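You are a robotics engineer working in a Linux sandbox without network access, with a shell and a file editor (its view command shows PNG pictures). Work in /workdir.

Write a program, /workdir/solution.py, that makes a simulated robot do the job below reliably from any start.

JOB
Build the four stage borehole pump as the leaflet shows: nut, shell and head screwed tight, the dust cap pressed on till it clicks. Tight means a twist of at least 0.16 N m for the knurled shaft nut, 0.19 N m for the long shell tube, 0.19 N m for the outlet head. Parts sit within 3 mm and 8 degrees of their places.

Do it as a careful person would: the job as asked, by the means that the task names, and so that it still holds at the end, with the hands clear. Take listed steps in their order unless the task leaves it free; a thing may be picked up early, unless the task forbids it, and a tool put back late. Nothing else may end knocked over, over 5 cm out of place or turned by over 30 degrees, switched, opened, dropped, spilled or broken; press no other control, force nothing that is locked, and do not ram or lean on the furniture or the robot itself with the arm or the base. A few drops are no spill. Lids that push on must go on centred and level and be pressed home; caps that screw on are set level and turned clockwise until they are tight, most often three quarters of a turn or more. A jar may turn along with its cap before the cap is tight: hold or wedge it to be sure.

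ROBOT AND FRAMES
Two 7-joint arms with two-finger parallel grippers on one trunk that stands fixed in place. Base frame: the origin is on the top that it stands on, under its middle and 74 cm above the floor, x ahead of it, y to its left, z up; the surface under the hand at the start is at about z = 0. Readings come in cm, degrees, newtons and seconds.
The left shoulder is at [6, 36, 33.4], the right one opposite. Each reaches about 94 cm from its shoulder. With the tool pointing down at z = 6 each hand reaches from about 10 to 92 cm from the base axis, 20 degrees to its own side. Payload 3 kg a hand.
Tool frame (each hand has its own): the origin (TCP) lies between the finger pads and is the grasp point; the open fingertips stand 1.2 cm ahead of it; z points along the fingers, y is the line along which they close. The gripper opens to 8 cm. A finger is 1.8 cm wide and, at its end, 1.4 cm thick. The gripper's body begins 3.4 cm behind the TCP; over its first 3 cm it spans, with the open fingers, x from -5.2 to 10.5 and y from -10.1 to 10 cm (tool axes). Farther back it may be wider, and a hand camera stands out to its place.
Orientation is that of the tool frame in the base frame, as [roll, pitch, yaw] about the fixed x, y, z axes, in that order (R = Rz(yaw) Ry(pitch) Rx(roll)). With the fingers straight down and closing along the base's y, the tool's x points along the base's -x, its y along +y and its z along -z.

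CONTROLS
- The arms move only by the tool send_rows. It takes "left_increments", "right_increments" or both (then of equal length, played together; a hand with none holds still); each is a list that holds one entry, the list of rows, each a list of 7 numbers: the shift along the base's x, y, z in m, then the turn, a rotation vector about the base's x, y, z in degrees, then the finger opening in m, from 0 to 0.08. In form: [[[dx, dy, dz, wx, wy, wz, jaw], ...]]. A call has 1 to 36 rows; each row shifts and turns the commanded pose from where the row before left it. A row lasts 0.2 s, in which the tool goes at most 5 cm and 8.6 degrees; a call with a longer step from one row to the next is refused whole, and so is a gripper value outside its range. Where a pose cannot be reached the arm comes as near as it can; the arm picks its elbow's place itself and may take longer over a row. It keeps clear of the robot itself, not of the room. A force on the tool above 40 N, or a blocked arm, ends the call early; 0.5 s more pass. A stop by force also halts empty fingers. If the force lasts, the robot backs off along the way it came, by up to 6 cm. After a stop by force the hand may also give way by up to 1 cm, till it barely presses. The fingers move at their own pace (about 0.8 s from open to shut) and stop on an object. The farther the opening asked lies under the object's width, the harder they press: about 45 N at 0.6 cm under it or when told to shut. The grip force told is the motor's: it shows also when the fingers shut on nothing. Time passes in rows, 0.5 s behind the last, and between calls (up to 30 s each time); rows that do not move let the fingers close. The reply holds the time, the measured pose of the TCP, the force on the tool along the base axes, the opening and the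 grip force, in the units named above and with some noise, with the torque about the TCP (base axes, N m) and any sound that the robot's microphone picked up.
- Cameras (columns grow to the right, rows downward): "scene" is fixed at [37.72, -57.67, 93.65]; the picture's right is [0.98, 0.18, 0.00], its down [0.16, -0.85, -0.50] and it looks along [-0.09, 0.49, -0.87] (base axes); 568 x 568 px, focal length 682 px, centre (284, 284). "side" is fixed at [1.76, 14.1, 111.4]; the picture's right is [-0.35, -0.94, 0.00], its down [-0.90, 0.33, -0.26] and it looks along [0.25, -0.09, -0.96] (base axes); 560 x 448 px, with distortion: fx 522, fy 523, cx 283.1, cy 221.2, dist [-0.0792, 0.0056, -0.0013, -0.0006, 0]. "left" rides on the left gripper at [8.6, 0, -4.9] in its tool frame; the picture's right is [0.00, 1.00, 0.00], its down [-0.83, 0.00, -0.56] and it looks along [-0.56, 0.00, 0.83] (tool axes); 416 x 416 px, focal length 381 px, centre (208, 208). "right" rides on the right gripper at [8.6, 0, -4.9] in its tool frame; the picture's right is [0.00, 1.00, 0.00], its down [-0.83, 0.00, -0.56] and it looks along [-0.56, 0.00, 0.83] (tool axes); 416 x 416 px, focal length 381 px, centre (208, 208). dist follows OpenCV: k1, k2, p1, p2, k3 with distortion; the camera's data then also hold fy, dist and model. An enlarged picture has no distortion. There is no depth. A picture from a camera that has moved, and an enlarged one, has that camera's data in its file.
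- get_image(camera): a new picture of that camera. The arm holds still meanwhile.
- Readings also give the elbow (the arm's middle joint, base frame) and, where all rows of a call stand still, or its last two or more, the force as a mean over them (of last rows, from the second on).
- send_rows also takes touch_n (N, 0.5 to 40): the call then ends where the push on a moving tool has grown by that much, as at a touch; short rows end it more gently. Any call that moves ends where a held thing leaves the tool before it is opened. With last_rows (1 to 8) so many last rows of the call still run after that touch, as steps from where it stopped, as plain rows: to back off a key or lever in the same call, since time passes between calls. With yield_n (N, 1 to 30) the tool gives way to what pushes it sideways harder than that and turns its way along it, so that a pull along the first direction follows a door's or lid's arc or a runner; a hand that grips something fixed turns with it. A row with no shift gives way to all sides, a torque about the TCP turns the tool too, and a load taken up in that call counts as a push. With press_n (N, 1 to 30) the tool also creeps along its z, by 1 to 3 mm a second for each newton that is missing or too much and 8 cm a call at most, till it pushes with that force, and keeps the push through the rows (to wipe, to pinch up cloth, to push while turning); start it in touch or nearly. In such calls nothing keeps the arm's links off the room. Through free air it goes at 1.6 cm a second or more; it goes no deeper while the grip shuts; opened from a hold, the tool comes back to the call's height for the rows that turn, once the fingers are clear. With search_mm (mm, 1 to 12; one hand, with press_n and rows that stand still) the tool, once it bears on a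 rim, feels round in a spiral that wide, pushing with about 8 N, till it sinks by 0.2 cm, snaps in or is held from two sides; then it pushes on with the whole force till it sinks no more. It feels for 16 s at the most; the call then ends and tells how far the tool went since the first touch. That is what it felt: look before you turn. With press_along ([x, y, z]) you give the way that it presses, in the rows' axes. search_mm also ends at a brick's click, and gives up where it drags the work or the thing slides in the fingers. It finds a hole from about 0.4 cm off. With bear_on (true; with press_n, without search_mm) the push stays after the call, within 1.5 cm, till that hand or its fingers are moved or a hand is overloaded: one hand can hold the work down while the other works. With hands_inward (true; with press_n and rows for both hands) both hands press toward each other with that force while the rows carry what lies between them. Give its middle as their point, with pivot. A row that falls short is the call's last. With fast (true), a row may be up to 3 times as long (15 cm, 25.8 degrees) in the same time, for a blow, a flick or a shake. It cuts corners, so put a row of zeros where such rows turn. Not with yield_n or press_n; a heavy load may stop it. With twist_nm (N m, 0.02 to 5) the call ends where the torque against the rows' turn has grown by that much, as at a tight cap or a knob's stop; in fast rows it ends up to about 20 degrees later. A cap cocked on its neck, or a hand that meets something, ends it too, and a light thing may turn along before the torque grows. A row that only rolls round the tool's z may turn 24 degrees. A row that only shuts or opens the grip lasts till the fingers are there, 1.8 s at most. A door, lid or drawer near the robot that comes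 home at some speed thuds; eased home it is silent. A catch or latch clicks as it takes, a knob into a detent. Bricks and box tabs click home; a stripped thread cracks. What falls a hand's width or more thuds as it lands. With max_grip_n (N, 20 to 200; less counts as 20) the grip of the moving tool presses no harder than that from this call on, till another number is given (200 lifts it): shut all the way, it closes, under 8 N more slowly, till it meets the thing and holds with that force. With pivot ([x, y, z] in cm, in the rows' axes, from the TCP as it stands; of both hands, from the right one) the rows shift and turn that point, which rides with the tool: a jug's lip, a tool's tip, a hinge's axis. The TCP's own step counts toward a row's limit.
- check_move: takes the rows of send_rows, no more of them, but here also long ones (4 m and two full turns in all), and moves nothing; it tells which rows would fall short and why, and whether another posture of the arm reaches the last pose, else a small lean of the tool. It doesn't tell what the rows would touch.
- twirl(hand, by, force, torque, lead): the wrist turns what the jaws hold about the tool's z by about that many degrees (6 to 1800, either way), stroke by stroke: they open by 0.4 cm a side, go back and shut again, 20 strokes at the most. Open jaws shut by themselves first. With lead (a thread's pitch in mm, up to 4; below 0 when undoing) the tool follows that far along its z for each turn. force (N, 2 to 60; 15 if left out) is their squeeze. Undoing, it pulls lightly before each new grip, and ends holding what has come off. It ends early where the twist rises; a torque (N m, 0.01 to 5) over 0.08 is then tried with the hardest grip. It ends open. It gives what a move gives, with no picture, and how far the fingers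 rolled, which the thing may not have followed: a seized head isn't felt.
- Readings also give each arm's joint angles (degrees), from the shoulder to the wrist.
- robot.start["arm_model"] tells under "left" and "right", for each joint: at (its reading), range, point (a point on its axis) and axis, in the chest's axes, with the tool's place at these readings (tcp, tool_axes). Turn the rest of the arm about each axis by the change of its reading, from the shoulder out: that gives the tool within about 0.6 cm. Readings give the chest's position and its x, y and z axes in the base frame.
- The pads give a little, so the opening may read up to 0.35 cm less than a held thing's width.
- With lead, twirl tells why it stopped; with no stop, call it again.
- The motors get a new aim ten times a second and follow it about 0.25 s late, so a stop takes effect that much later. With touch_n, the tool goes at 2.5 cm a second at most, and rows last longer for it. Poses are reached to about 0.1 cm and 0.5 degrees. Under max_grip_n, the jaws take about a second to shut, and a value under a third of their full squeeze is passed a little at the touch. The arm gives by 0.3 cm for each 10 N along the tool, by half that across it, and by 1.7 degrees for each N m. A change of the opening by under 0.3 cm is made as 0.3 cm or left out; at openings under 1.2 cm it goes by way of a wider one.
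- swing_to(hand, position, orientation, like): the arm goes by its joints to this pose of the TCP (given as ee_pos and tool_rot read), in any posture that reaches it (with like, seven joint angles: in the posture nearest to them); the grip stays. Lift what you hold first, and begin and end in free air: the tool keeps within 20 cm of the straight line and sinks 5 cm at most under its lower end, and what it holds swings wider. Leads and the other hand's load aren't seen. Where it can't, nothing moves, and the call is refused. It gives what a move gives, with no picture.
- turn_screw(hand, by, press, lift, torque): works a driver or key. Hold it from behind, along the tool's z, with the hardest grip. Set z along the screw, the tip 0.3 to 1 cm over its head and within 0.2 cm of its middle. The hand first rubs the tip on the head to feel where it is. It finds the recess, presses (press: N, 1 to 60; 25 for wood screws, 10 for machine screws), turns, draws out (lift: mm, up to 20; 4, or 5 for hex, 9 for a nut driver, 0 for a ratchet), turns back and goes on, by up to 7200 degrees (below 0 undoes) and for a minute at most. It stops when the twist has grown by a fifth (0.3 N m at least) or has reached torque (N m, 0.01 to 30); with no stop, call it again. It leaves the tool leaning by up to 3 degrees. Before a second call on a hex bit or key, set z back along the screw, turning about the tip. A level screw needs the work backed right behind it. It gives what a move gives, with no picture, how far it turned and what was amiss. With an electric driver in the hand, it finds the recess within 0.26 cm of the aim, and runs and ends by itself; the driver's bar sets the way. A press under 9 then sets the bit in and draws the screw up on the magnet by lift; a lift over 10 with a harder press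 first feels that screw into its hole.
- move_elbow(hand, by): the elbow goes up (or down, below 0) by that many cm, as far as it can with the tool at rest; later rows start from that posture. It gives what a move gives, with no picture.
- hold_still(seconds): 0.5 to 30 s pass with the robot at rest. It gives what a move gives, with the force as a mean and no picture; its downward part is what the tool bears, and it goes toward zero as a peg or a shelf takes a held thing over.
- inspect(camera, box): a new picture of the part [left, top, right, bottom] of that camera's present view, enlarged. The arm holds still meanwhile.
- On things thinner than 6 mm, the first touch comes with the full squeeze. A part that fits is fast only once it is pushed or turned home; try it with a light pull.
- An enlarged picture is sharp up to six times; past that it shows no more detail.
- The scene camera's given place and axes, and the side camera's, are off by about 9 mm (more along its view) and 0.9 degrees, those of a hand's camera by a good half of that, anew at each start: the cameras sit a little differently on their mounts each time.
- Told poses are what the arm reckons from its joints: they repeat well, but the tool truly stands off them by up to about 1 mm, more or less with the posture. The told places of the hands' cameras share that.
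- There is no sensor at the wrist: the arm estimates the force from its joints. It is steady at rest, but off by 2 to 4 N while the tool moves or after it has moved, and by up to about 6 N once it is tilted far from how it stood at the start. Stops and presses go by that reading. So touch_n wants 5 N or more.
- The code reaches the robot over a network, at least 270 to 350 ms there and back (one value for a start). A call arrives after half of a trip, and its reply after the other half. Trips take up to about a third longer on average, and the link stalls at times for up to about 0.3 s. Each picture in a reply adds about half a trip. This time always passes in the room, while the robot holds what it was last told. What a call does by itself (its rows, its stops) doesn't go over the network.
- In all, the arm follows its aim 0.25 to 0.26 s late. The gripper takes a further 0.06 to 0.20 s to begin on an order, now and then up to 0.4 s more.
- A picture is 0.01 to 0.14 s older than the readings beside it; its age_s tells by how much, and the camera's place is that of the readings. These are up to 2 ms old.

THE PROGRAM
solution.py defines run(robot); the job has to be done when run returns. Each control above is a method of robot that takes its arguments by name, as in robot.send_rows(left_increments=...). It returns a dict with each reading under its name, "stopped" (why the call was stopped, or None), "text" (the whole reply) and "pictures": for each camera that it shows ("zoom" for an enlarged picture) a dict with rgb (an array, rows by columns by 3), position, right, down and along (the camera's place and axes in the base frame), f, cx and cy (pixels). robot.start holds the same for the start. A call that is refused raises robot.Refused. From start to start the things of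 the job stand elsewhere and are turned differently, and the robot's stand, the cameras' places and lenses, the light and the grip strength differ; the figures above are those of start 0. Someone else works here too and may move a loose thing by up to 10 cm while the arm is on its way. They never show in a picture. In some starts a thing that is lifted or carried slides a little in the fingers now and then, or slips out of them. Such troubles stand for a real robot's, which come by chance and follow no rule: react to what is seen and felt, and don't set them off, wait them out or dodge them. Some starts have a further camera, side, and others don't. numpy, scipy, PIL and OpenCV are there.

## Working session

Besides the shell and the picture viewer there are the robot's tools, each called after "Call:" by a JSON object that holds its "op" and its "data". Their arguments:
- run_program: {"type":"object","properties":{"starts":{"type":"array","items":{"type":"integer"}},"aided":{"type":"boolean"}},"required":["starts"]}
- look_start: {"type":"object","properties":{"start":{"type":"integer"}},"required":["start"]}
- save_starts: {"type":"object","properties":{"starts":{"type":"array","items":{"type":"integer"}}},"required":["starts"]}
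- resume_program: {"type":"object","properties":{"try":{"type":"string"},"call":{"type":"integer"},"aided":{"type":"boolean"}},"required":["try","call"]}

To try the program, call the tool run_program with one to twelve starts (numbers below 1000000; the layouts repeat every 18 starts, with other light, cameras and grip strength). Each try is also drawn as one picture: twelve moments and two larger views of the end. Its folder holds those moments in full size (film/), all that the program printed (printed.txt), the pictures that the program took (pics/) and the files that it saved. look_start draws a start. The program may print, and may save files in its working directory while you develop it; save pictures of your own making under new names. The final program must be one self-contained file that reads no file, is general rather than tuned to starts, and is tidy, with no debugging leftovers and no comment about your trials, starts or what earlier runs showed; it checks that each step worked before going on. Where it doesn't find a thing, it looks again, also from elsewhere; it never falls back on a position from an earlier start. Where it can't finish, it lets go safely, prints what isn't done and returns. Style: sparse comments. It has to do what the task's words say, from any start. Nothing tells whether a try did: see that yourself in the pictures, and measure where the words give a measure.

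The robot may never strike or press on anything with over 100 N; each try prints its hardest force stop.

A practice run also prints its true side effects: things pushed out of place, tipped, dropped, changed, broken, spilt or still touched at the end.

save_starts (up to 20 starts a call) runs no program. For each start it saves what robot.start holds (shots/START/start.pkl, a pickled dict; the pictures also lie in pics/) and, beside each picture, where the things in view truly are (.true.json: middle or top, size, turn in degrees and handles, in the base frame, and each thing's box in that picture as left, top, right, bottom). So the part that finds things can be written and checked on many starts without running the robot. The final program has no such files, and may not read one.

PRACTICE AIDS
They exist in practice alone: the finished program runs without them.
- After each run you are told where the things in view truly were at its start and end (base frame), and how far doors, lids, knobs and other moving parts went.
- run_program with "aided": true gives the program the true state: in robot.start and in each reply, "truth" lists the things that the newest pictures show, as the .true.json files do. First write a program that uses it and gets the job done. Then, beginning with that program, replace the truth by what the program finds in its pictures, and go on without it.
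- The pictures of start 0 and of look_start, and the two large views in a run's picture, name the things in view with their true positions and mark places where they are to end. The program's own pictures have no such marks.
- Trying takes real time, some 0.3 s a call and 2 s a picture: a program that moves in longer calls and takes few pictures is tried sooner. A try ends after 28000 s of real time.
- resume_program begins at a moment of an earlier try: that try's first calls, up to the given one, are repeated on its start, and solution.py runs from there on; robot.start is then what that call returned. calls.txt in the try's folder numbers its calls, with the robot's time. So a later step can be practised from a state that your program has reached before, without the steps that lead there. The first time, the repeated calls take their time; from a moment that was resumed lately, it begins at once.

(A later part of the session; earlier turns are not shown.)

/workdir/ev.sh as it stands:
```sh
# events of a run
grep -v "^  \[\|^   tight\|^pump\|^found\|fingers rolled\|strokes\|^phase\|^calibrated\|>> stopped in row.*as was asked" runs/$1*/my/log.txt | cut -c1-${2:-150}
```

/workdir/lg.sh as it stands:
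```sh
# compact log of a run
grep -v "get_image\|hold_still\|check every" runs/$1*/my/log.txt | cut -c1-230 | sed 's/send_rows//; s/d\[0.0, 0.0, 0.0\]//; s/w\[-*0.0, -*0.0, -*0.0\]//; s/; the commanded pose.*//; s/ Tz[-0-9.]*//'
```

Call:
{"op": "run_program", "data": {"starts": [74,77,78,79,81,82,84,85,87,88], "aided": true}}

```text
start 74: the program ran to its end; ended at 1447 s after 645 calls; force stops 0; side effects: none; picture: runs/044_start74/film.png
truly, at the start (base frame, cm): strainer sleeve middle [45.0, 16.4, 1.4], turned -25.0 degrees; stage bowl middle [37.5, -15.0, 0.8], turned -173.0 degrees; stage impeller middle [48.2, 7.1, 0.9], turned -45.0 degrees; diffuser plate middle [18.1, 14.0, 0.5], turned -101.0 degrees; stage bowl middle [32.1, 13.7, 0.8], turned -161.0 degrees; stage impeller middle [44.6, -24.3, 0.9], turned 128.0 degrees; diffuser plate middle [23.9, 29.0, 0.5], turned 62.0 degrees; stage bowl middle [7.7, 19.4, 0.8], turned 169.0 degrees; stage impeller middle [48.6, -6.9, 0.9], turned 140.0 degrees; diffuser plate middle [10.8, -18.8, 0.5], turned -47.0 degrees; stage bowl middle [55.5, 27.2, 0.8], turned 91.0 degrees; stage impeller middle [44.2, -34.3, 0.9], turned 6.0 degrees; diffuser plate middle [17.1, -5.9, 0.5], turned 138.0 degrees; top bearing middle [46.3, -15.7, 0.7], turned 139.0 degrees; check valve middle [25.7, -6.4, 2.1], turned -83.0 degrees; knurled shaft nut middle [43.7, 26.2, 0.6], turned -17.0 degrees
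truly, at the end (base frame, cm): strainer sleeve middle [38.6, -1.0, 4.4], turned -99.0 degrees; stage bowl middle [38.5, -1.0, 7.6], turned -153.0 degrees; stage impeller middle [38.5, -1.0, 12.6], turned -91.0 degrees; diffuser plate middle [38.5, -1.0, 8.7], turned -88.0 degrees; stage bowl middle [38.5, -1.0, 14.1], turned 169.0 degrees; stage impeller middle [38.5, -1.0, 8.2], turned 90.0 degrees; diffuser plate middle [38.5, -1.0, 13.0], turned 62.0 degrees; stage bowl middle [38.5, -1.0, 11.9], turned -131.0 degrees; stage impeller middle [38.5, -1.0, 14.7], turned 151.0 degrees; diffuser plate middle [38.5, -1.0, 10.8], turned -88.0 degrees; stage bowl middle [38.5, -1.0, 9.8], turned 1.0 degrees; stage impeller middle [38.5, -1.0, 10.4], turned 30.0 degrees; diffuser plate middle [38.5, -1.0, 15.2], turned 109.0 degrees; top bearing middle [38.5, -1.0, 16.2], turned 140.0 degrees; check valve middle [25.7, -6.4, 2.1], turned -83.0 degrees; knurled shaft nut middle [38.5, -1.0, 17.7], turned 68.0 degrees
Stopped: no clear way for the right arm.
Not fitted: head, valve, cap.
## end 629 real=1588 cpu=151

start 77: the program ran to its end; ended at 2179 s after 920 calls; force stops 0; side effects: none; picture: runs/044_start77/film.png
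truly, at the start (base frame, cm): strainer sleeve middle [47.1, 12.6, 1.4], turned -50.0 degrees; stage bowl middle [54.6, 43.5, 0.8], turned 147.0 degrees; stage impeller middle [10.7, 24.8, 0.9], turned 9.0 degrees; diffuser plate middle [36.6, 30.8, 0.5], turned 59.0 degrees; stage bowl middle [21.1, 19.7, 0.8], turned -93.0 degrees; stage impeller middle [40.4, -15.1, 0.9], turned -32.0 degrees; diffuser plate middle [23.8, 39.3, 0.5], turned -135.0 degrees; stage bowl middle [19.3, 31.5, 0.8], turned 8.0 degrees; stage impeller middle [8.7, 12.0, 0.9], turned 3.0 degrees; diffuser plate middle [29.8, 20.3, 0.5], turned 109.0 degrees; stage bowl middle [45.1, 27.4, 0.8], turned -133.0 degrees; stage impeller middle [28.5, -3.3, 0.9], turned 43.0 degrees; diffuser plate middle [20.9, -10.0, 0.5], turned 111.0 degrees; top bearing middle [40.4, -7.1, 0.7], turned 4.0 degrees; check valve middle [44.2, -24.6, 2.1], turned -16.0 degrees; knurled shaft nut middle [39.5, -1.1, 0.6], turned 35.0 degrees
truly, at the end (base frame, cm): strainer sleeve middle [38.5, 14.0, 4.4], turned -37.0 degrees; stage bowl middle [38.5, 14.0, 7.6], turned 77.0 degrees; stage impeller middle [38.5, 14.0, 14.7], turned 32.0 degrees; diffuser plate middle [38.5, 14.0, 10.8], turned -101.0 degrees; stage bowl middle [38.4, 14.0, 14.1], turned -120.0 degrees; stage impeller middle [38.5, 14.0, 8.2], turned 28.0 degrees; diffuser plate middle [38.4, 14.0, 13.0], turned -11.0 degrees; stage bowl middle [38.5, 14.0, 9.8], turned 59.0 degrees; stage impeller middle [38.5, 14.0, 12.6], turned 33.0 degrees; diffuser plate middle [38.5, 14.0, 15.2], turned 101.0 degrees; stage bowl middle [38.5, 14.0, 11.9], turned 139.0 degrees; stage impeller middle [38.5, 14.0, 10.4], turned 32.0 degrees;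 diffuser plate middle [38.5, 14.0, 8.7], turned 102.0 degrees; top bearing middle [38.5, 14.0, 16.2], turned -2.0 degrees; check valve middle [38.5, 14.0, 21.4], turned -27.0 degrees; knurled shaft nut middle [38.5, 14.0, 17.7], turned 36.0 degrees
amiss: lost
amiss: barred
amiss: barred
amiss: barred
amiss: wrong end
      >> heard: snap
The pump is built.
## end 919 real=2698 cpu=229

start 78: the program ran to its end; ended at 1587 s after 683 calls; force stops 0; side effects: none; picture: runs/044_start78/film.png
truly, at the start (base frame, cm): strainer sleeve middle [19.6, 15.4, 1.4], turned -31.0 degrees; stage bowl middle [48.3, 21.7, 0.8], turned 163.0 degrees; stage impeller middle [16.3, -44.2, 0.9], turned -37.0 degrees; diffuser plate middle [18.6, 24.7, 0.5], turned -157.0 degrees; stage bowl middle [43.2, 6.3, 0.8], turned 166.0 degrees; stage impeller middle [32.1, -46.9, 0.9], turned 1.0 degrees; diffuser plate middle [45.9, 14.1, 0.5], turned 96.0 degrees; stage bowl middle [30.4, 14.0, 0.8], turned 166.0 degrees; stage impeller middle [11.4, -20.4, 0.9], turned -97.0 degrees; diffuser plate middle [34.4, -23.6, 0.5], turned -11.0 degrees; stage bowl middle [38.5, 26.2, 0.8], turned -139.0 degrees; stage impeller middle [51.7, -35.8, 0.9], turned 18.0 degrees; diffuser plate middle [25.9, -10.6, 0.5], turned 25.0 degrees; top bearing middle [17.9, -16.8, 0.7], turned 87.0 degrees; check valve middle [47.3, -29.8, 2.1], turned 4.0 degrees; knurled shaft nut middle [47.4, -3.8, 0.6], turned -72.0 degrees
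truly, at the end (base frame, cm): strainer sleeve middle [38.5, -6.0, 4.4], turned -31.0 degrees; stage bowl middle [38.5, -6.0, 14.1], turned -177.0 degrees; stage impeller middle [38.5, -6.0, 14.7], turned 30.0 degrees; diffuser plate middle [38.5, -6.0, 8.7], turned -137.0 degrees; stage bowl middle [38.5, -6.0, 11.9], turned 125.0 degrees; stage impeller middle [38.5, -6.0, 10.4], turned 149.0 degrees; diffuser plate middle [38.5, -6.1, 10.8], turned 25.0 degrees; stage bowl middle [38.5, -6.0, 7.6], turned 146.0 degrees; stage impeller middle [38.5, -6.0, 12.6], turned 150.0 degrees; diffuser plate middle [38.5, -6.0, 13.0], turned 113.0 degrees; stage bowl middle [38.5, -6.1, 9.8], turned 163.0 degrees; stage impeller middle [38.5, -6.0, 8.2], turned 90.0 degrees; diffuser plate middle [38.5, -6.0, 15.2], turned 25.0 degrees; top bearing middle [38.5, -6.0, 16.2], turned 118.0 degrees; check valve middle [38.5, -6.0, 21.4], turned 22.0 degrees; knurled shaft nut middle [38.5, -6.0, 17.7], turned -59.0 degrees
      >> heard: snap
The pump is built.
## end 683 real=1727 cpu=155

start 79: the program ran to its end; ended at 1615 s after 710 calls; force stops 0; side effects: none; picture: runs/044_start79/film.png
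truly, at the start (base frame, cm): strainer sleeve middle [20.0, 26.9, 1.4], turned 31.0 degrees; stage bowl middle [28.4, 7.5, 0.8], turned -152.0 degrees; stage impeller middle [36.0, 3.9, 0.9], turned 130.0 degrees; diffuser plate middle [22.1, 18.3, 0.5], turned 79.0 degrees; stage bowl middle [29.8, 32.0, 0.8], turned 11.0 degrees; stage impeller middle [35.2, -3.4, 0.9], turned -7.0 degrees; diffuser plate middle [25.1, 51.9, 0.5], turned -3.0 degrees; stage bowl middle [28.2, 41.2, 0.8], turned -126.0 degrees; stage impeller middle [22.0, -1.0, 0.9], turned 50.0 degrees; diffuser plate middle [26.2, -19.9, 0.5], turned 88.0 degrees; stage bowl middle [33.4, 24.1, 0.8], turned 16.0 degrees; stage impeller middle [28.6, -4.5, 0.9], turned 161.0 degrees; diffuser plate middle [45.7, -17.0, 0.5], turned -161.0 degrees; top bearing middle [13.3, 13.0, 0.7], turned -130.0 degrees; check valve middle [12.1, 2.1, 2.1], turned 36.0 degrees; knurled shaft nut middle [49.9, 38.6, 0.6], turned 140.0 degrees
truly, at the end (base frame, cm): strainer sleeve middle [38.5, 14.0, 4.4], turned 60.0 degrees; stage bowl middle [38.5, 14.0, 11.9], turned -82.0 degrees; stage impeller middle [38.5, 14.0, 14.7], turned 150.0 degrees; diffuser plate middle [38.5, 14.0, 10.8], turned 109.0 degrees; stage bowl middle [38.5, 14.0, 9.8], turned -19.0 degrees; stage impeller middle [38.5, 14.0, 12.6], turned 30.0 degrees; diffuser plate middle [38.5, 14.0, 8.7], turned -64.0 degrees; stage bowl middle [38.5, 14.0, 7.6], turned 175.0 degrees; stage impeller middle [38.5, 14.0, 8.2], turned 90.0 degrees; diffuser plate middle [38.5, 14.0, 13.0], turned 105.0 degrees; stage bowl middle [38.6, 14.0, 14.1], turned -14.0 degrees; stage impeller middle [38.5, 14.0, 10.4], turned -150.0 degrees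; diffuser plate middle [38.5, 14.0, 15.2], turned -121.0 degrees; top bearing middle [38.5, 14.0, 16.2], turned -99.0 degrees; check valve middle [38.5, 14.0, 21.4], turned 36.0 degrees; knurled shaft nut middle [38.5, 14.0, 17.7], turned 86.0 degrees
      >> heard: snap
The pump is built.
## end 710 real=1811 cpu=164

start 81: the program ran to its end; ended at 1495 s after 692 calls; force stops 1, the hardest at 40 N; side effects: none; picture: runs/044_start81/film.png
truly, at the start (base frame, cm): strainer sleeve middle [8.7, 17.5, 1.4], turned -60.0 degrees; stage bowl middle [17.5, 8.7, 0.8], turned 126.0 degrees; stage impeller middle [30.0, -10.5, 0.9], turned 28.0 degrees; diffuser plate middle [26.5, 47.4, 0.5], turned 165.0 degrees; stage bowl middle [29.2, 32.9, 0.8], turned -11.0 degrees; stage impeller middle [50.9, -26.7, 0.9], turned -158.0 degrees; diffuser plate middle [37.2, 25.4, 0.5], turned -149.0 degrees; stage bowl middle [19.1, 28.3, 0.8], turned -95.0 degrees; stage impeller middle [21.7, -20.8, 0.9], turned -143.0 degrees; diffuser plate middle [47.3, 8.3, 0.5], turned -166.0 degrees; stage bowl middle [40.0, 38.5, 0.8], turned -2.0 degrees; stage impeller middle [27.2, -1.3, 0.9], turned 170.0 degrees; diffuser plate middle [32.5, -21.0, 0.5], turned -75.0 degrees; top bearing middle [39.2, -6.8, 0.7], turned 70.0 degrees; check valve middle [49.9, -5.6, 2.1], turned -156.0 degrees; knurled shaft nut middle [40.2, 14.2, 0.6], turned -30.0 degrees
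truly, at the end (base frame, cm): strainer sleeve middle [38.5, 4.0, 4.4], turned 30.0 degrees; stage bowl middle [38.5, 4.0, 11.9], turned 155.0 degrees; stage impeller middle [38.5, 4.0, 12.6], turned 29.0 degrees; diffuser plate middle [38.5, 4.0, 8.7], turned 114.0 degrees; stage bowl middle [38.5, 4.0, 9.8], turned -41.0 degrees; stage impeller middle [38.5, 4.0, 8.2], turned -149.0 degrees; diffuser plate middle [38.5, 4.0, 10.8], turned 46.0 degrees; stage bowl middle [38.5, 4.0, 14.1], turned 5.0 degrees; stage impeller middle [38.5, 4.0, 14.7], turned -90.0 degrees; diffuser plate middle [38.5, 4.0, 15.2], turned -177.0 degrees; stage bowl middle [38.5, 4.0, 7.6], turned 163.0 degrees; stage impeller middle [38.5, 4.0, 10.4], turned -150.0 degrees; diffuser plate middle [38.5, 4.0, 13.0], turned -109.0 degrees; top bearing middle [38.5, 4.0, 16.2], turned 82.0 degrees; check valve middle [49.9, -5.6, 2.1], turned -156.0 degrees; knurled shaft nut middle [38.5, 4.0, 17.7], turned -51.0 degrees
amiss: not seated
amiss: not seated
amiss: unseen
      >> heard: thud
amiss: slipped out
Stopped: stopped in row 7 (right hand): the force on the tool passed its limit at 40 N (the readings are from after the stop); the commanded pose is now the measured one.
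Not fitted: tube, head, valve, cap.
## end 688 real=1556 cpu=203

start 82: the program ran to its end; ended at 2158 s after 880 calls; force stops 0; side effects: none; picture: runs/044_start82/film.png
truly, at the start (base frame, cm): strainer sleeve middle [22.2, -5.0, 1.4], turned -96.0 degrees; stage bowl middle [26.1, 16.7, 0.8], turned -167.0 degrees; stage impeller middle [31.1, -5.2, 0.9], turned 171.0 degrees; diffuser plate middle [14.4, -0.9, 0.5], turned 170.0 degrees; stage bowl middle [51.4, 37.5, 0.8], turned -67.0 degrees; stage impeller middle [35.6, -15.8, 0.9], turned -119.0 degrees; diffuser plate middle [27.5, 41.3, 0.5], turned -113.0 degrees; stage bowl middle [18.4, 27.7, 0.8], turned -127.0 degrees; stage impeller middle [16.8, -24.2, 0.9], turned 62.0 degrees; diffuser plate middle [47.5, -11.5, 0.5], turned -175.0 degrees; stage bowl middle [43.7, 13.4, 0.8], turned -134.0 degrees; stage impeller middle [35.8, -36.4, 0.9], turned -105.0 degrees; diffuser plate middle [27.7, -14.1, 0.5], turned 151.0 degrees; top bearing middle [13.7, -14.4, 0.7], turned 152.0 degrees; check valve middle [47.7, 5.3, 2.1], turned -45.0 degrees; knurled shaft nut middle [37.8, -5.3, 0.6], turned -173.0 degrees
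truly, at the end (base frame, cm): strainer sleeve middle [38.5, 4.0, 4.4], turned -99.0 degrees; stage bowl middle [38.5, 4.0, 7.6], turned -160.0 degrees; stage impeller middle [38.5, 4.0, 8.2], turned 150.0 degrees; diffuser plate middle [38.5, 4.0, 10.8], turned 170.0 degrees; stage bowl middle [38.5, 4.0, 11.9], turned -146.0 degrees; stage impeller middle [38.5, 4.0, 10.4], turned -92.0 degrees; diffuser plate middle [38.5, 4.0, 13.0], turned -163.0 degrees; stage bowl middle [38.6, 4.0, 9.8], turned -103.0 degrees; stage impeller middle [38.5, 4.0, 14.7], turned -30.0 degrees; diffuser plate middle [38.5, 4.0, 15.2], turned 175.0 degrees; stage bowl middle [38.5, 4.0, 14.1], turned -144.0 degrees; stage impeller middle [38.5, 4.0, 12.6], turned 151.0 degrees; diffuser plate middle [38.5, 4.0, 8.7], turned -179.0 degrees; top bearing middle [38.5, 4.0, 16.2], turned 120.0 degrees; check valve middle [38.5, 3.9, 21.4], turned -101.0 degrees; knurled shaft nut middle [38.5, 4.0, 17.7], turned -177.0 degrees
amiss: lost
amiss: wrong end
      >> heard: snap
The pump is built.
## end 880 real=2562 cpu=208

start 84: the program ran to its end; ended at 2299 s after 936 calls; force stops 0; side effects: none; picture: runs/044_start84/film.png
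truly, at the start (base frame, cm): strainer sleeve middle [15.6, 12.0, 1.4], turned 138.0 degrees; stage bowl middle [13.9, -4.1, 0.8], turned 14.0 degrees; stage impeller middle [49.4, 4.6, 0.9], turned 57.0 degrees; diffuser plate middle [23.0, 45.1, 0.5], turned -48.0 degrees; stage bowl middle [46.0, 51.6, 0.8], turned 179.0 degrees; stage impeller middle [24.1, -13.5, 0.9], turned 170.0 degrees; diffuser plate middle [48.0, 17.2, 0.5], turned -167.0 degrees; stage bowl middle [19.4, 24.0, 0.8], turned 173.0 degrees; stage impeller middle [41.8, -14.3, 0.9], turned -170.0 degrees; diffuser plate middle [10.4, -15.2, 0.5], turned -21.0 degrees; stage bowl middle [32.2, 40.4, 0.8], turned 87.0 degrees; stage impeller middle [21.6, 2.1, 0.9], turned 52.0 degrees; diffuser plate middle [32.8, -14.3, 0.5], turned -28.0 degrees; top bearing middle [32.0, 19.6, 0.7], turned 56.0 degrees; check valve middle [23.6, -20.8, 2.1], turned 56.0 degrees; knurled shaft nut middle [38.4, 26.5, 0.6], turned -106.0 degrees
truly, at the end (base frame, cm): strainer sleeve middle [38.5, 9.0, 4.4], turned 164.0 degrees; stage bowl middle [38.5, 9.0, 11.9], turned 25.0 degrees; stage impeller middle [38.5, 9.0, 14.7], turned 92.0 degrees; diffuser plate middle [38.4, 9.0, 10.8], turned -114.0 degrees; stage bowl middle [38.5, 9.0, 7.6], turned 120.0 degrees; stage impeller middle [38.5, 9.0, 8.2], turned -151.0 degrees; diffuser plate middle [38.5, 9.0, 15.2], turned 176.0 degrees; stage bowl middle [38.5, 9.0, 14.1], turned 145.0 degrees; stage impeller middle [38.5, 9.0, 10.4], turned -149.0 degrees; diffuser plate middle [38.5, 9.0, 13.0], turned -50.0 degrees; stage bowl middle [38.4, 9.0, 9.8], turned 28.0 degrees; stage impeller middle [38.5, 9.0, 12.6], turned 88.0 degrees; diffuser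 plate middle [38.4, 9.0, 8.7], turned -7.0 degrees; top bearing middle [38.5, 9.0, 16.2], turned 61.0 degrees; check valve middle [38.5, 9.0, 21.4], turned -34.0 degrees; knurled shaft nut middle [38.5, 9.0, 17.7], turned -90.0 degrees
amiss: lost
amiss: lost
amiss: wrong end
amiss: slipped out
      >> heard: snap
The pump is built.
## end 934 real=2652 cpu=242

start 85: the program ran to its end; ended at 2219 s after 907 calls; force stops 0; side effects: none; picture: runs/044_start85/film.png
truly, at the start (base frame, cm): strainer sleeve middle [38.0, -19.7, 1.4], turned 71.0 degrees; stage bowl middle [27.9, -13.7, 0.8], turned 156.0 degrees; stage impeller middle [49.0, -7.5, 0.9], turned -118.0 degrees; diffuser plate middle [26.4, 13.2, 0.5], turned -178.0 degrees; stage bowl middle [47.2, 15.6, 0.8], turned 28.0 degrees; stage impeller middle [24.9, -36.3, 0.9], turned 9.0 degrees; diffuser plate middle [35.3, 15.9, 0.5], turned 170.0 degrees; stage bowl middle [27.5, 26.6, 0.8], turned 36.0 degrees; stage impeller middle [20.5, -16.8, 0.9], turned -92.0 degrees; diffuser plate middle [28.5, -24.9, 0.5], turned 55.0 degrees; stage bowl middle [28.6, -2.3, 0.8], turned 91.0 degrees; stage impeller middle [20.4, -45.8, 0.9], turned 132.0 degrees; diffuser plate middle [32.6, -37.3, 0.5], turned -71.0 degrees; top bearing middle [27.2, 4.8, 0.7], turned -154.0 degrees; check valve middle [11.4, -11.5, 2.1], turned 140.0 degrees; knurled shaft nut middle [49.4, 6.8, 0.6], turned -33.0 degrees
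truly, at the end (base frame, cm): strainer sleeve middle [38.5, -6.0, 4.4], turned 178.0 degrees; stage bowl middle [38.5, -6.0, 9.8], turned 156.0 degrees; stage impeller middle [38.5, -6.0, 14.7], turned -144.0 degrees; diffuser plate middle [38.5, -6.0, 15.2], turned -179.0 degrees; stage bowl middle [38.5, -6.0, 11.9], turned -62.0 degrees; stage impeller middle [38.5, -6.0, 12.6], turned 31.0 degrees; diffuser plate middle [38.5, -6.0, 8.7], turned 140.0 degrees; stage bowl middle [38.5, -6.0, 7.6], turned 146.0 degrees; stage impeller middle [38.5, -6.0, 8.2], turned -91.0 degrees; diffuser plate middle [38.5, -6.0, 13.0], turned 66.0 degrees; stage bowl middle [38.5, -6.0, 14.1], turned 81.0 degrees; stage impeller middle [38.5, -6.0, 10.4], turned -150.0 degrees; diffuser plate middle [38.5, -5.9, 10.8], turned -31.0 degrees; top bearing middle [38.5, -6.0, 16.2], turned 166.0 degrees; check valve middle [38.5, -6.0, 21.4], turned -148.0 degrees; knurled shaft nut middle [38.5, -6.0, 17.7], turned -13.0 degrees
amiss: lost
      >> heard: thud
amiss: lost
amiss: unseen
amiss: wrong end
      >> heard: snap
The pump is built.
## end 907 real=2477 cpu=235

start 87: the program ran to its end; ended at 2247 s after 934 calls; force stops 0; side effects: none; picture: runs/044_start87/film.png
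truly, at the start (base frame, cm): strainer sleeve middle [23.6, 6.7, 1.4], turned 149.0 degrees; stage bowl middle [29.6, 15.8, 0.8], turned -138.0 degrees; stage impeller middle [36.7, -28.9, 0.9], turned -27.0 degrees; diffuser plate middle [48.8, 23.4, 0.5], turned 95.0 degrees; stage bowl middle [10.2, 15.7, 0.8], turned -173.0 degrees; stage impeller middle [29.2, -9.8, 0.9], turned -164.0 degrees; diffuser plate middle [36.4, 30.3, 0.5], turned 95.0 degrees; stage bowl middle [25.5, 23.8, 0.8], turned 91.0 degrees; stage impeller middle [38.6, -37.6, 0.9], turned 11.0 degrees; diffuser plate middle [47.7, 14.7, 0.5], turned 107.0 degrees; stage bowl middle [31.0, 47.1, 0.8], turned 22.0 degrees; stage impeller middle [26.8, -1.9, 0.9], turned 49.0 degrees; diffuser plate middle [28.1, -19.8, 0.5], turned -60.0 degrees; top bearing middle [49.1, 4.7, 0.7], turned -138.0 degrees; check valve middle [12.4, -15.3, 2.1], turned 12.0 degrees; knurled shaft nut middle [17.5, 20.6, 0.6], turned 38.0 degrees
truly, at the end (base frame, cm): strainer sleeve middle [38.5, 4.0, 4.4], turned 139.0 degrees; stage bowl middle [38.5, 4.0, 7.6], turned -139.0 degrees; stage impeller middle [38.5, 4.0, 14.7], turned -30.0 degrees; diffuser plate middle [38.5, 4.0, 13.0], turned 15.0 degrees; stage bowl middle [38.4, 4.0, 11.9], turned -142.0 degrees; stage impeller middle [38.5, 4.0, 10.4], turned -149.0 degrees; diffuser plate middle [38.5, 4.0, 10.8], turned 96.0 degrees; stage bowl middle [38.5, 4.0, 9.8], turned 81.0 degrees; stage impeller middle [38.5, 4.0, 12.6], turned 90.0 degrees; diffuser plate middle [38.4, 4.0, 15.2], turned 88.0 degrees; stage bowl middle [38.5, 4.0, 14.1], turned -18.0 degrees; stage impeller middle [38.5, 4.0, 8.2], turned 30.0 degrees; diffuser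 plate middle [38.5, 4.0, 8.7], turned -46.0 degrees; top bearing middle [38.5, 4.0, 16.2], turned -113.0 degrees; check valve middle [38.5, 4.0, 21.4], turned -18.0 degrees; knurled shaft nut middle [38.5, 4.0, 17.7], turned 148.0 degrees
amiss: wrong end
      >> heard: snap
The pump is built.
## end 934 real=2459 cpu=213

start 88: the program ran to its end; ended at 1737 s after 785 calls; force stops 0; side effects: none; picture: runs/044_start88/film.png
truly, at the start (base frame, cm): strainer sleeve middle [50.2, 40.2, 1.4], turned -77.0 degrees; stage bowl middle [47.5, 15.7, 0.8], turned -119.0 degrees; stage impeller middle [26.4, 4.9, 0.9], turned 19.0 degrees; diffuser plate middle [17.7, 11.8, 0.5], turned -62.0 degrees; stage bowl middle [32.3, 43.8, 0.8], turned -165.0 degrees; stage impeller middle [10.4, 0.8, 0.9], turned 116.0 degrees; diffuser plate middle [33.2, 34.8, 0.5], turned -153.0 degrees; stage bowl middle [14.0, 49.4, 0.8], turned -41.0 degrees; stage impeller middle [24.5, -15.4, 0.9], turned 31.0 degrees; diffuser plate middle [31.6, -5.4, 0.5], turned -124.0 degrees; stage bowl middle [49.0, 28.4, 0.8], turned -88.0 degrees; stage impeller middle [42.8, 3.6, 0.9], turned 124.0 degrees; diffuser plate middle [22.8, -4.6, 0.5], turned -48.0 degrees; top bearing middle [21.6, 37.7, 0.7], turned -61.0 degrees; check valve middle [34.2, 25.0, 2.1], turned -35.0 degrees; knurled shaft nut middle [28.6, 54.5, 0.6], turned 122.0 degrees
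truly, at the end (base frame, cm): strainer sleeve middle [38.5, 14.0, 4.4], turned 119.0 degrees; stage bowl middle [38.5, 14.0, 14.1], turned -129.0 degrees; stage impeller middle [38.5, 14.0, 8.2], turned 31.0 degrees; diffuser plate middle [38.5, 14.0, 10.8], turned -41.0 degrees; stage bowl middle [38.5, 14.0, 7.6], turned 15.0 degrees; stage impeller middle [38.5, 14.0, 14.7], turned 150.0 degrees; diffuser plate middle [38.5, 14.0, 13.0], turned 177.0 degrees; stage bowl middle [38.5, 14.0, 11.9], turned -101.0 degrees; stage impeller middle [38.5, 14.0, 12.6], turned 92.0 degrees; diffuser plate middle [38.5, 14.0, 15.2], turned -124.0 degrees; stage bowl middle [38.5, 14.1, 9.8], turned 172.0 degrees; stage impeller middle [38.5, 14.0, 10.4], turned 151.0 degrees; diffuser plate middle [38.5, 14.0, 8.7], turned -58.0 degrees; top bearing middle [38.5, 14.0, 16.2], turned -76.0 degrees; check valve middle [38.5, 14.0, 21.4], turned -28.0 degrees; knurled shaft nut middle [38.5, 14.0, 17.7], turned 43.0 degrees
amiss: lost
amiss: lost
      >> heard: snap
The pump is built.
## end 785 real=1833 cpu=203
```

```bash
cd /workdir && grep -c "leant" runs/044*/my/log.txt | tr '\n' ' '; echo; grep -h REFUSED runs/044*/my/log.txt | wc -l;  sh lg.sh 044_start74 | tail -22 | cut -c1-250
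```

```text
runs/044_start74/my/log.txt:0 runs/044_start77/my/log.txt:0 runs/044_start78/my/log.txt:0 runs/044_start79/my/log.txt:0 runs/044_start81/my/log.txt:0 runs/044_start82/my/log.txt:0 runs/044_start84/my/log.txt:0 runs/044_start85/my/log.txt:0 runs/044_start87/my/log.txt:0 runs/044_start88/my/log.txt:0 
23
  REFUSED swing_to it found no way there; nothing moved {'position': [38.0, -24.0, 8.1], 'orientation': [-179.9, 0.0, -40.0], 'like': [23.1, 2.1, -2.5, 166.1, 0.6, 11.7, -120.0]} [5.8, 28.9, 56.7, 155.3, 125.6, -28.6, 0.5]
  REFUSED swing_to it found no way there; nothing moved {'position': [34.0, -17.1, 8.1], 'orientation': [-179.9, 0.0, -40.0], 'like': [30.4, 1.7, 3.4, 166.8, -0.4, 11.5, -105.7]} [5.8, 28.9, 56.7, 155.3, 125.6, -28.6, 0.5]
  [619] 1419.3  r n3 d[4.16, -6.95, 0.07] w[0.1, -0.0, 0.0] j0.0  -> [24.38, -25.61, 5.44] [-172.3, 4.7, 113.4] F[-1.4, 0.4, -5.1] w4.7 40.3
  REFUSED swing_to it found no way there; nothing moved {'position': [42.0, -31.0, 8.1], 'orientation': [-179.9, 0.0, -40.0], 'like': [15.9, 4.5, -7.3, 162.2, 2.7, 13.2, -134.0]} [-9.7, 25.7, 55.4, 159.0, 122.5, -27.0, -12.2]
  [620] 1421.6  r n3 d[4.08, -6.91, 0.06] w[-0.0, 0.0, -0.1] j0.0  -> [28.43, -32.52, 5.48] [-172.4, 4.7, 113.4] F[0.8, -0.3, -4.6] w4.7 40.0
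  REFUSED swing_to it found no way there; nothing moved {'position': [37.1, -17.1, 11.1], 'orientation': [-179.9, 0.0, -40.0], 'like': [28.7, -2.1, 2.7, 162.8, 0.4, 19.2, -109.0]} [-24.1, 24.6, 51.4, 157.8, 120.4, -27.3, -28.8]
  [621] 1424.1  r n3 d[4.07, -6.92, 0.05] w[0.1, -0.1, -0.0] j0.0  -> [32.52, -39.49, 5.52] [-172.3, 4.8, 113.5] F[-2.1, 1.1, -4.0] w4.7 39.9
  REFUSED swing_to it found no way there; nothing moved {'position': [42.0, -17.1, 8.1], 'orientation': [-179.9, 0.0, -40.0], 'like': [27.5, 9.1, 0.2, 154.6, 0.0, 16.2, -112.4]} [-35.6, 26.4, 46.0, 151.4, 120.7, -29.7, -47.8]
  [622] 1426.4  r n3 d[-3.92, -6.98, 0.0] w[-0.1, 0.1, 0.2] j0.0  -> [28.55, -46.43, 5.48] [-172.3, 4.7, 113.4] F[-0.2, 0.2, -4.7] w4.7 40.2
  REFUSED swing_to it found no way there; nothing moved {'position': [46.0, -24.0, 8.1], 'orientation': [-179.9, 0.0, -40.0], 'like': [20.5, 10.3, -3.4, 152.6, 2.2, 17.1, -125.0]} [-45.0, 20.7, 41.9, 158.0, 116.1, -24.0, -54.8]
  [623] 1428.8  r n3 d[-3.97, 6.92, 0.02] w[-0.0, -0.0, -0.1] j0.0  -> [24.65, -39.44, 5.55] [-172.3, 4.7, 113.4] F[-0.4, -0.5, -4.4] w4.7 40.4
  REFUSED swing_to it found no way there; nothing moved {'position': [47.4, -20.5, 13.1], 'orientation': [-179.9, 0.0, -40.0], 'like': [23.1, 4.3, -2.5, 148.8, 0.5, 26.8, -119.9]} [-28.4, 15.6, 44.8, 167.5, 116.5, -18.6, -33.9]
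  [624] 1432.0  r n3 d[2.51, 6.62, 3.06] w[0.0, 0.1, 0.1] j0.0  -> [27.15, -32.93, 8.59] [-172.3, 4.7, 113.4] F[-0.5, -1.4, -5.5] w4.7 40.3
  REFUSED swing_to it found no way there; nothing moved {'position': [38.0, -24.0, 16.1], 'orientation': [-179.9, 0.0, -40.0], 'like': [22.7, -16.1, -2.6, 166.4, -1.4, 29.6, -118.6]} [-33.3, 17.9, 59.6, 158.4, 134.5, -28.2, -43.7]
  [625] 1436.2  r n22 d[0.0, 0.0, -8.59]  j0.0 {'touch_n': 6} -> [27.25, -32.95, 3.51] [-172.3, 4.7, 113.4] F[-0.3, -0.2, -3.9] w4.7 39.9
      >> stopped in row 15 (right hand): the force on the tool changed by as much as was asked
  [626] 1437.5  r n1   j6.3  -> [27.18, -32.93, 3.54] [-172.3, 4.7, 113.4] F[1.1, -0.3, -0.4] w6.31 0.0
  [627] 1440.4  r n6 d[-0.15, 0.06, 5.08]  j6.3 {'touch_n': 9} -> [27.05, -32.84, 8.65] [-172.3, 4.8, 113.5] F[-0.4, -0.2, -0.7] w6.31 0.0
  [628] 1444.9 swing_to r dq 3  -> [31.96, -61.02, 14.97] [-179.9, 0.0, 136.0] F[-1.0, 1.5, 0.2] w6.31 0.0
  [629] 1447.1 swing_to r dq 1  -> [36.16, -61.26, 41.55] [179.8, 0.0, 139.9] F[-0.4, -0.6, 0.5] w6.31 0.0
Not fitted: head, valve, cap.
## end 629 real=1588 cpu=151
```

```bash
cd /workdir && sh ev.sh 044_start81 130 | grep -n "" | grep -B12 -A12 "not seated" | cut -c1-130 | head -70; sh lg.sh 044_start81 | tail -42 | cut -c1-220
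```

```text
5:sunk sleeve goal 6.5 at 6.42 False
6:measured sleeve [-0.02 -0.02 -0.04] 2.9 0.66
7:    TRUE strainer sleeve [38.5, 4.0, 4.4] 30.0 0 [3.0, 5.8]
8:## state 82 bowl t=182.2 real=255 cpu=39
9:== bowl [40.1 38.5 -0. ] 0 0.66 right 250 45 0 [  57.   53.    9.   98.   -1.  -15. -190.]
10:located bowl [40.12 38.47  0.79] [-0.01 -0.03 -0.01] 0.71
11:in hand bowl [-0.06 -0.01 -0.12  0.05  0.1  -0.01] 0.69
12:sunk bowl goal 7.6 at 7.46 False
13:measured bowl [0.14 0.34 0.15] 4.6 0.63
14:    TRUE stage bowl [38.6, 4.3, 7.7] 168.0 5 [6.7, 8.8]
15:measured bowl [0.14 0.35 0.13] 4.8 0.71
16:    TRUE stage bowl [38.6, 4.3, 7.7] 168.0 5 [6.7, 8.8]
17:amiss: not seated
18:measured bowl [0.14 0.34 0.09] 4.6 0.67
19:    TRUE stage bowl [38.6, 4.3, 7.7] 168.0 5 [6.7, 8.8]
20:measured bowl [0.14 0.34 0.15] 4.6 0.65
21:    TRUE stage bowl [38.6, 4.3, 7.7] 168.0 5 [6.7, 8.8]
22:measured bowl [0.15 0.34 0.15] 4.4 0.64
23:    TRUE stage bowl [38.6, 4.3, 7.7] 168.0 5 [6.7, 8.8]
24:amiss: not seated
25:in hand bowl [-0.48 -0.01  0.09 -0.24 -4.03  0.  ] 0.66
26:in hand bowl [-0.   -0.    0.   -0.04  0.23 -0.  ] 0.69
27:set down bowl [ 38. -32.   0.] tilt 0 miss 0.0 cost 1.1
28:## state 154 bowl t=340.9 real=415 cpu=66
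29:== bowl [ 38. -32.   0.] 0 0.57 right 10 45 0 [ 11.  24.  -3. 128.  -0.  73.  -2.]
30:located bowl [ 38.05 -31.9    0.8 ] [0.05 0.1  0.  ] 0.82
31:in hand bowl [ 0.03  0.   -0.   -0.1   0.19 -0.  ] 0.69
32:sunk bowl goal 7.5 at 7.49 False
33:measured bowl [-0.02 -0.01  0.03] 0.6 0.65
34:    TRUE stage bowl [38.5, 4.0, 7.6] 163.0 0 [6.8, 8.4]
35:## state 186 impeller t=397.4 real=474 cpu=72
36:== impeller [ 51.  -26.6  -0. ] 0 0.01 right 200 0 0 [  12.   12.    0.  145.   -0.   23. -188.]
  [654] 1421.7 swing_to l dq 1  -> [37.39, 5.98, 26.64] [-179.8, 7.9, 120.2] F[-0.2, 0.5, -1.4] w3.7 0.1
  [656] inspect left nut
  [657] 1426.5 swing_to l dq 0  -> [36.35, 3.65, 26.56] [179.9, 7.7, -169.8] F[-0.6, 0.0, 0.0] w3.7 0.1
  [659] inspect left nut
measured nut [-0.01 -0.02  0.09] 1.7 0.76
    TRUE knurled shaft nut [38.5, 4.0, 17.7] -51.0 0 [17.1, 18.3]
## state 659 tube t=1427.9 real=1492 cpu=192
    tube end [0. 0. 1.]
== tube [38. 36.  0.] 0 0.57 right 190 0 0 [  66.   56.   -0.   51.    0.   73. -124.]
  [660] 1433.2 swing_to l dq 0  -> [44.58, 36.02, 58.0] [177.6, 6.6, 160.0] F[0.3, -0.2, -1.0] w3.7 0.1
  [661] 1434.7  r n1   j7.3  -> [36.13, -61.31, 41.51] [179.9, 0.0, 140.2] F[-1.7, 0.0, 0.1] w7.32 0.1
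  [662] 1441.5 swing_to r dq 1  -> [54.23, -16.61, 39.98] [179.9, 0.1, -157.9] F[-2.8, 0.8, -1.5] w7.32 0.0
  [663] 1446.5 swing_to r dq 1  -> [41.11, 24.01, 15.32] [165.3, 7.4, 19.3] F[-0.1, 0.3, -2.0] w7.32 0.1
  [664] 1448.3  r n5 d[-1.98, 12.28, 4.09] w[13.7, -1.8, 20.5] j7.3  -> [39.11, 36.32, 19.41] [176.0, -0.9, 40.5] F[-1.3, 0.3, -3.2] w7.32 0.0
  [665] 1450.0  r n4 d[-1.16, -0.31, 0.57] w[3.1, 2.6, -30.4] j7.3  -> [37.97, 36.0, 19.98] [179.9, 0.1, 10.0] F[-1.7, -0.8, -2.1] w7.32 0.1
  [667] inspect right tube
located tube [38.11 36.03  6.67] [ 0.11  0.03 -0.03] 0.45
  [669] 1455.6  r n7 d[0.02, -0.03, -6.52]  j7.3 {'touch_n': 9} -> [37.97, 35.97, 13.53] [-180.0, 0.1, 10.1] F[-1.8, -0.9, -1.6] w7.32 0.0
  [670] 1457.1  r n3 d[0.0, 0.0, -1.5]  j7.3 {'touch_n': 9} -> [37.94, 35.98, 12.0] [-180.0, 0.1, 10.1] F[-1.3, -0.3, -2.3] w7.32 0.0
  [671] 1458.1  r n1 d[0.06, -0.01, -0.02] w[0.0, -0.1, -0.1] j7.3  -> [38.05, 36.01, 12.01] [-180.0, 0.1, 10.1] F[-1.9, 0.0, -2.5] w7.32 0.1
  [672] 1459.2  r n1 d[-0.03, -0.03, -0.02] w[0.0, -0.1, -0.1] j7.3  -> [38.04, 36.02, 11.91] [-180.0, 0.1, 10.1] F[-1.6, 0.2, -2.5] w7.32 0.0
  [673] 1460.2  r n1 d[-0.02, -0.04, 0.06] w[0.0, -0.1, -0.1] j7.3  -> [37.98, 35.9, 12.03] [-180.0, -0.5, 9.6] F[-2.0, 0.3, -1.2] w7.32 0.2
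  [674] 1462.1  r n1   j0.0 {'max_grip_n': 200} -> [37.98, 35.91, 12.02] [-180.0, -0.5, 9.6] F[-1.9, 0.9, -1.2] w5.35 24.6
  [675] 1463.5  r n3 d[0.0, 0.0, 1.5]  j0.0  -> [37.97, 35.94, 13.44] [-180.0, -0.4, 9.6] F[-1.5, -0.3, -5.0] w5.35 24.6
  [676] 1465.3  r n5 d[-0.03, 0.12, 6.5]  j0.0  -> [37.93, 36.02, 20.03] [-180.0, -0.4, 9.6] F[-2.3, -0.7, -5.2] w5.35 24.7
  [677] 1470.7  r n3 d[-4.03, -6.9, 0.1] w[0.1, -0.2, -0.3] j0.0  -> [33.86, 29.11, 20.09] [-179.9, -0.5, 9.6] F[-1.1, 0.1, -3.9] w5.35 25.5
  [678] 1472.9  r n7 d[11.25, 4.82, -14.52] w[10.1, 16.1, -5.4] j0.0  -> [43.14, 32.75, 10.56] [-171.5, 10.7, 6.4] F[-0.5, 0.8, -4.5] w5.33 25.6
      >> stopped in row 7 (right hand): the force on the tool passed its limit at 40 N (the readings are from after the stop)
Stopped: stopped in row 7 (right hand): the force on the tool passed its limit at 40 N (the readings are from after the stop)
   tight [-0.03  0.03  0.06  0.14 -0.46  0.03] 0.03 loose [ -0.53   0.02   0.12   0.2  -12.8   -0.01] 0.49
in hand tube [ -0.53   0.02   0.12   0.2  -12.8   -0.01] 0.49
  [681] 1480.3 swing_to r dq 1  -> [37.73, -20.29, 17.21] [-180.0, -12.9, -139.8] F[-1.3, -0.6, -6.1] w5.33 25.4
   tight [-0.01 -0.01  0.03 -0.12  0.15  0.  ] 0.51 loose [ 0.05 -0.01 -0.3  -0.14  0.28 -0.44] 0.53
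in hand tube [-0.01 -0.01  0.03 -0.12  0.15  0.  ] 0.51
set down tube [ 38. -20.   0.] tilt 0 miss 0.0 cost 1.3
  [684] 1485.4  r n4 d[-0.01, 0.0, -3.77] w[0.0, -0.2, 0.0] j0.0 {'touch_n': 9} -> [37.67, -20.24, 13.47] [-179.8, -12.6, -140.3] F[-1.0, 0.4, -5.8] w5.33 25.4
  [685] 1488.2  r n10 d[0.0, 0.0, -1.8]  j0.0 {'touch_n': 6} -> [37.73, -20.33, 11.68] [-179.8, -12.6, -140.3] F[-0.8, 0.7, -4.8] w5.33 25.3
  [686] 1489.5  r n1   j7.3  -> [37.72, -20.29, 11.64] [-179.8, -12.6, -140.3] F[-0.5, 1.1, -1.8] w7.22 0.0
  [687] 1491.5  r n6 d[0.0, 0.0, 5.6]  j7.3  -> [37.73, -20.28, 17.27] [-179.8, -12.6, -140.3] F[-1.3, -0.3, -1.9] w7.22 0.0
  [688] 1494.5 swing_to r dq 1  -> [36.06, -61.34, 41.55] [179.8, -0.1, 140.2] F[-0.5, 0.3, -1.7] w7.22 0.0
Not fitted: tube, head, valve, cap.
## end 688 real=1556 cpu=203
```

```bash
cd /workdir && sh lg.sh 044_start74 | grep -A26 "^== head" | cut -c1-250; grep REFUSED runs/044*/my/log.txt | grep -v start74 | cut -c1-260
```

```text
== head [ 23.7 -20.2  -0. ] 0 5.7 right 300 0 0 [-35.  22.  90. 160. 130. -30. -18.]
  [594] 1357.4 swing_to l dq 0  -> [44.64, 36.01, 57.98] [177.7, 6.8, 159.9] F[-2.0, 0.4, -1.3] w6.64 0.1
  [595] 1358.7  r n1   j6.3  -> [36.19, -61.3, 41.55] [179.9, -0.2, 139.9] F[0.0, 0.2, -0.7] w6.31 0.0
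  [596] 1361.1 swing_to r dq 0  -> [31.95, -61.05, 15.0] [-180.0, 0.2, 136.2] F[-1.1, -1.1, 1.1] w6.31 0.0
  [597] 1365.3 swing_to r dq 5  -> [23.71, -20.19, 11.22] [-180.0, 0.0, 120.2] F[-0.7, -0.3, -0.1] w6.31 0.1
  [599] inspect right head
located head [ 23.62 -20.2    2.08] [-0.08  0.03 -0.01] 0.62
  [601] 1371.3  r n7 d[-0.17, 0.08, -6.49]  j6.3 {'touch_n': 9} -> [23.56, -20.16, 4.71] [-180.0, 0.0, 120.2] F[-0.7, -1.3, -1.2] w6.31 0.1
  [602] 1373.1  r n4 d[0.0, -0.0, -1.5]  j6.3 {'touch_n': 9} -> [23.58, -20.2, 3.21] [-179.9, -0.1, 120.3] F[-1.0, 0.0, 0.6] w6.31 0.0
  [603] 1374.2  r n1 d[-0.05, 0.04, -0.0] w[-0.0, -0.1, -0.2] j6.3  -> [23.56, -20.1, 3.13] [-179.9, 0.0, 119.7] F[-1.1, -0.3, 0.5] w6.31 0.1
  [604] 1375.2  r n1 d[-0.03, -0.04, 0.06] w[0.0, -0.1, 0.2] j6.3  -> [23.46, -20.18, 3.22] [180.0, 0.0, 119.7] F[-0.9, -0.7, -0.1] w6.31 0.1
  [605] 1376.4  r n1 d[0.05, 0.02, -0.01] w[-0.0, 0.0, 0.2] j6.3  -> [23.57, -20.11, 3.2] [180.0, 0.0, 120.3] F[-1.8, -1.3, -0.2] w6.31 0.1
  [606] 1378.3  r n1   j0.0 {'max_grip_n': 200} -> [23.55, -20.13, 3.21] [180.0, 0.0, 120.2] F[-1.1, -0.4, 0.2] w4.7 39.3
  [607] 1380.5  r n3 d[0.0, 0.0, 1.5]  j0.0  -> [23.57, -20.14, 4.8] [179.9, 0.1, 120.3] F[-0.1, 0.8, -5.7] w4.7 40.2
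  [608] 1382.5  r n5 d[0.21, -0.09, 6.43]  j0.0  -> [23.7, -20.27, 11.19] [179.9, 0.2, 120.3] F[-0.9, 0.8, -3.9] w4.7 40.2
  REFUSED swing_to it found no way there; nothing moved {'position': [39.4, -22.5, 15.0], 'orientation': [180.0, 0.0, -88.0], 'like': [22.0, -10.7, 0.0, 163.4, 0.0, 27.4, -70.0]} [-33.5, 18.6, 88.3, 159.0, 135.6, -27.4, -24.7]
  REFUSED swing_to it found no way there; nothing moved {'position': [39.4, -22.5, 26.0], 'orientation': [180.0, 0.0, -88.0], 'like': [22.0, -27.8, 0.0, 158.1, 0.0, 49.7, -70.0]} [-33.5, 18.6, 88.3, 159.0, 135.6, -27.4, -24.7]
  [609] 1387.5  r n3 d[4.02, -6.93, 0.02] w[-0.0, -0.0, 0.1] j0.0  -> [27.75, -27.2, 11.18] [179.8, 0.1, 120.3] F[-1.2, 0.6, -5.2] w4.7 40.3
  REFUSED swing_to it found no way there; nothing moved {'position': [54.2, -16.5, 26.0], 'orientation': [180.0, -0.0, -88.0], 'like': [22.0, 0.3, 0.0, 129.5, 0.0, 50.2, -70.0]} [-54.7, 20.0, 90.4, 160.0, 132.8, -28.1, -41.0]
  [610] 1392.4  r n3 d[-3.89, 6.88, 0.01] w[-0.0, -0.1, -0.1] j0.0  -> [23.83, -20.26, 11.17] [179.8, 0.2, 120.3] F[0.4, 0.8, -3.8] w4.7 40.0
  [611] 1394.6  r n3 d[-1.89, 7.17, -1.84] w[5.0, 2.6, 13.8] j0.0  -> [22.01, -13.18, 9.34] [178.9, -5.5, 134.1] F[-2.0, -0.4, -4.8] w4.7 40.2
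  REFUSED swing_to it found no way there; nothing moved {'position': [42.0, -36.0, 15.0], 'orientation': [-180.0, 0.0, -110.0], 'like': [0.0, -10.7, 0.0, 163.4, 0.0, 27.4, -70.0]} [-12.4, 25.7, 75.9, 153.5, 128.8, -25.9, -24.9]
  [612] 1397.7  r n3 d[-3.92, 6.87, -0.04] w[0.0, 0.2, -0.0] j0.0  -> [18.08, -6.25, 9.31] [178.9, -5.4, 134.1] F[-0.2, -1.3, -4.5] w4.7 40.2
  REFUSED swing_to it found no way there; nothing moved {'position': [27.2, 11.5, 26.0], 'orientation': [-180.0, 0.0, -44.0], 'like': [66.0, 0.3, 0.0, 129.5, -0.0, 50.2, -70.0]} [8.2, 28.8, 68.8, 146.3, 127.5, -28.8, -12.5]
  [613] 1400.4  r n3 d[-3.91, -6.94, -0.01] w[-0.1, -0.1, -0.1] j0.0  -> [14.14, -13.27, 9.34] [178.9, -5.5, 134.1] F[-3.3, 0.7, -5.2] w4.7 39.9
  REFUSED swing_to it found no way there; nothing moved {'position': [42.0, -36.0, 15.0], 'orientation': [180.0, -0.0, 180.0], 'like': [-6.4, -10.8, 7.0, 163.4, 2.9, 27.4, -2.0]} [-4.5, 17.2, 83.8, 160.2, 135.3, -19.0, -13.0]
  [614] 1405.7  r n3 d[8.1, -0.07, 0.05] w[0.0, -0.0, 0.1] j0.0  -> [22.22, -13.21, 9.38] [178.9, -5.4, 134.1] F[-0.1, 0.2, -5.0] w4.7 40.3
runs/044_start77/my/log.txt:  REFUSED swing_to it found no way there; nothing moved {'position': [37.4, -29.0, 20.4], 'orientation': [179.7, -0.1, -40.0], 'like': [6.1, -28.2, 7.8, 167.9, 5.3, 40.3, -131.0]} [-17.8, 27.6, 90.2, 116.3, -30.5, 66.7, -194.8]
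runs/044_start81/my/log.txt:  REFUSED swing_to it found no way there; nothing moved {'position': [38.8, 4.4, 29.9], 'orientation': [-180.0, -45.0, -120.0], 'like': [53.1, 26.8, 0.0, 85.8, -5.2, 112.0, -6.8]} [88.0, 43.6, -19.6, 125.6, 13.7, -29.0, -166.0]
runs/044_start81/my/log.txt:  REFUSED swing_to it found no way there; nothing moved {'position': [39.4, 22.5, 15.0], 'orientation': [180.0, 0.0, 88.0], 'like': [22.0, -10.8, -0.0, 163.4, -0.0, 27.4, -70.0]} [30.8, 9.1, -12.1, 162.5, 1.3, -13.2, -85.0]
runs/044_start81/my/log.txt:  REFUSED swing_to it found no way there; nothing moved {'position': [42.0, 36.0, 15.0], 'orientation': [-180.0, -0.0, 110.0], 'like': [-0.0, -10.8, -0.0, 163.4, -0.0, 27.4, -70.0]} [30.8, 9.1, -12.1, 162.5, 1.3, -13.2, -85.0]
runs/044_start81/my/log.txt:  REFUSED swing_to it found no way there; nothing moved {'position': [42.0, 36.0, 15.0], 'orientation': [180.0, 0.0, -180.0], 'like': [6.4, -10.8, -7.0, 163.4, -2.9, 27.4, 2.0]} [16.6, 4.4, -12.5, 171.5, -14.3, -18.1, -84.1]
runs/044_start84/my/log.txt:  REFUSED swing_to it found no way there; nothing moved {'position': [34.1, 31.8, 17.0], 'orientation': [179.8, 45.4, -40.1], 'like': [24.1, -1.5, -5.8, 148.1, -15.7, 77.2, -192.0]} [0.6, 6.4, 7.6, 150.8, 0.8, 57.7, 2.1]
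runs/044_start84/my/log.txt:  REFUSED swing_to it found no way there; nothing moved {'position': [30.1, 24.9, 17.0], 'orientation': [179.8, 45.4, -40.1], 'like': [29.9, -2.7, -0.1, 149.3, -7.3, 78.3, -185.8]} [0.6, 6.4, 7.6, 150.8, 0.8, 57.7, 2.1]
```

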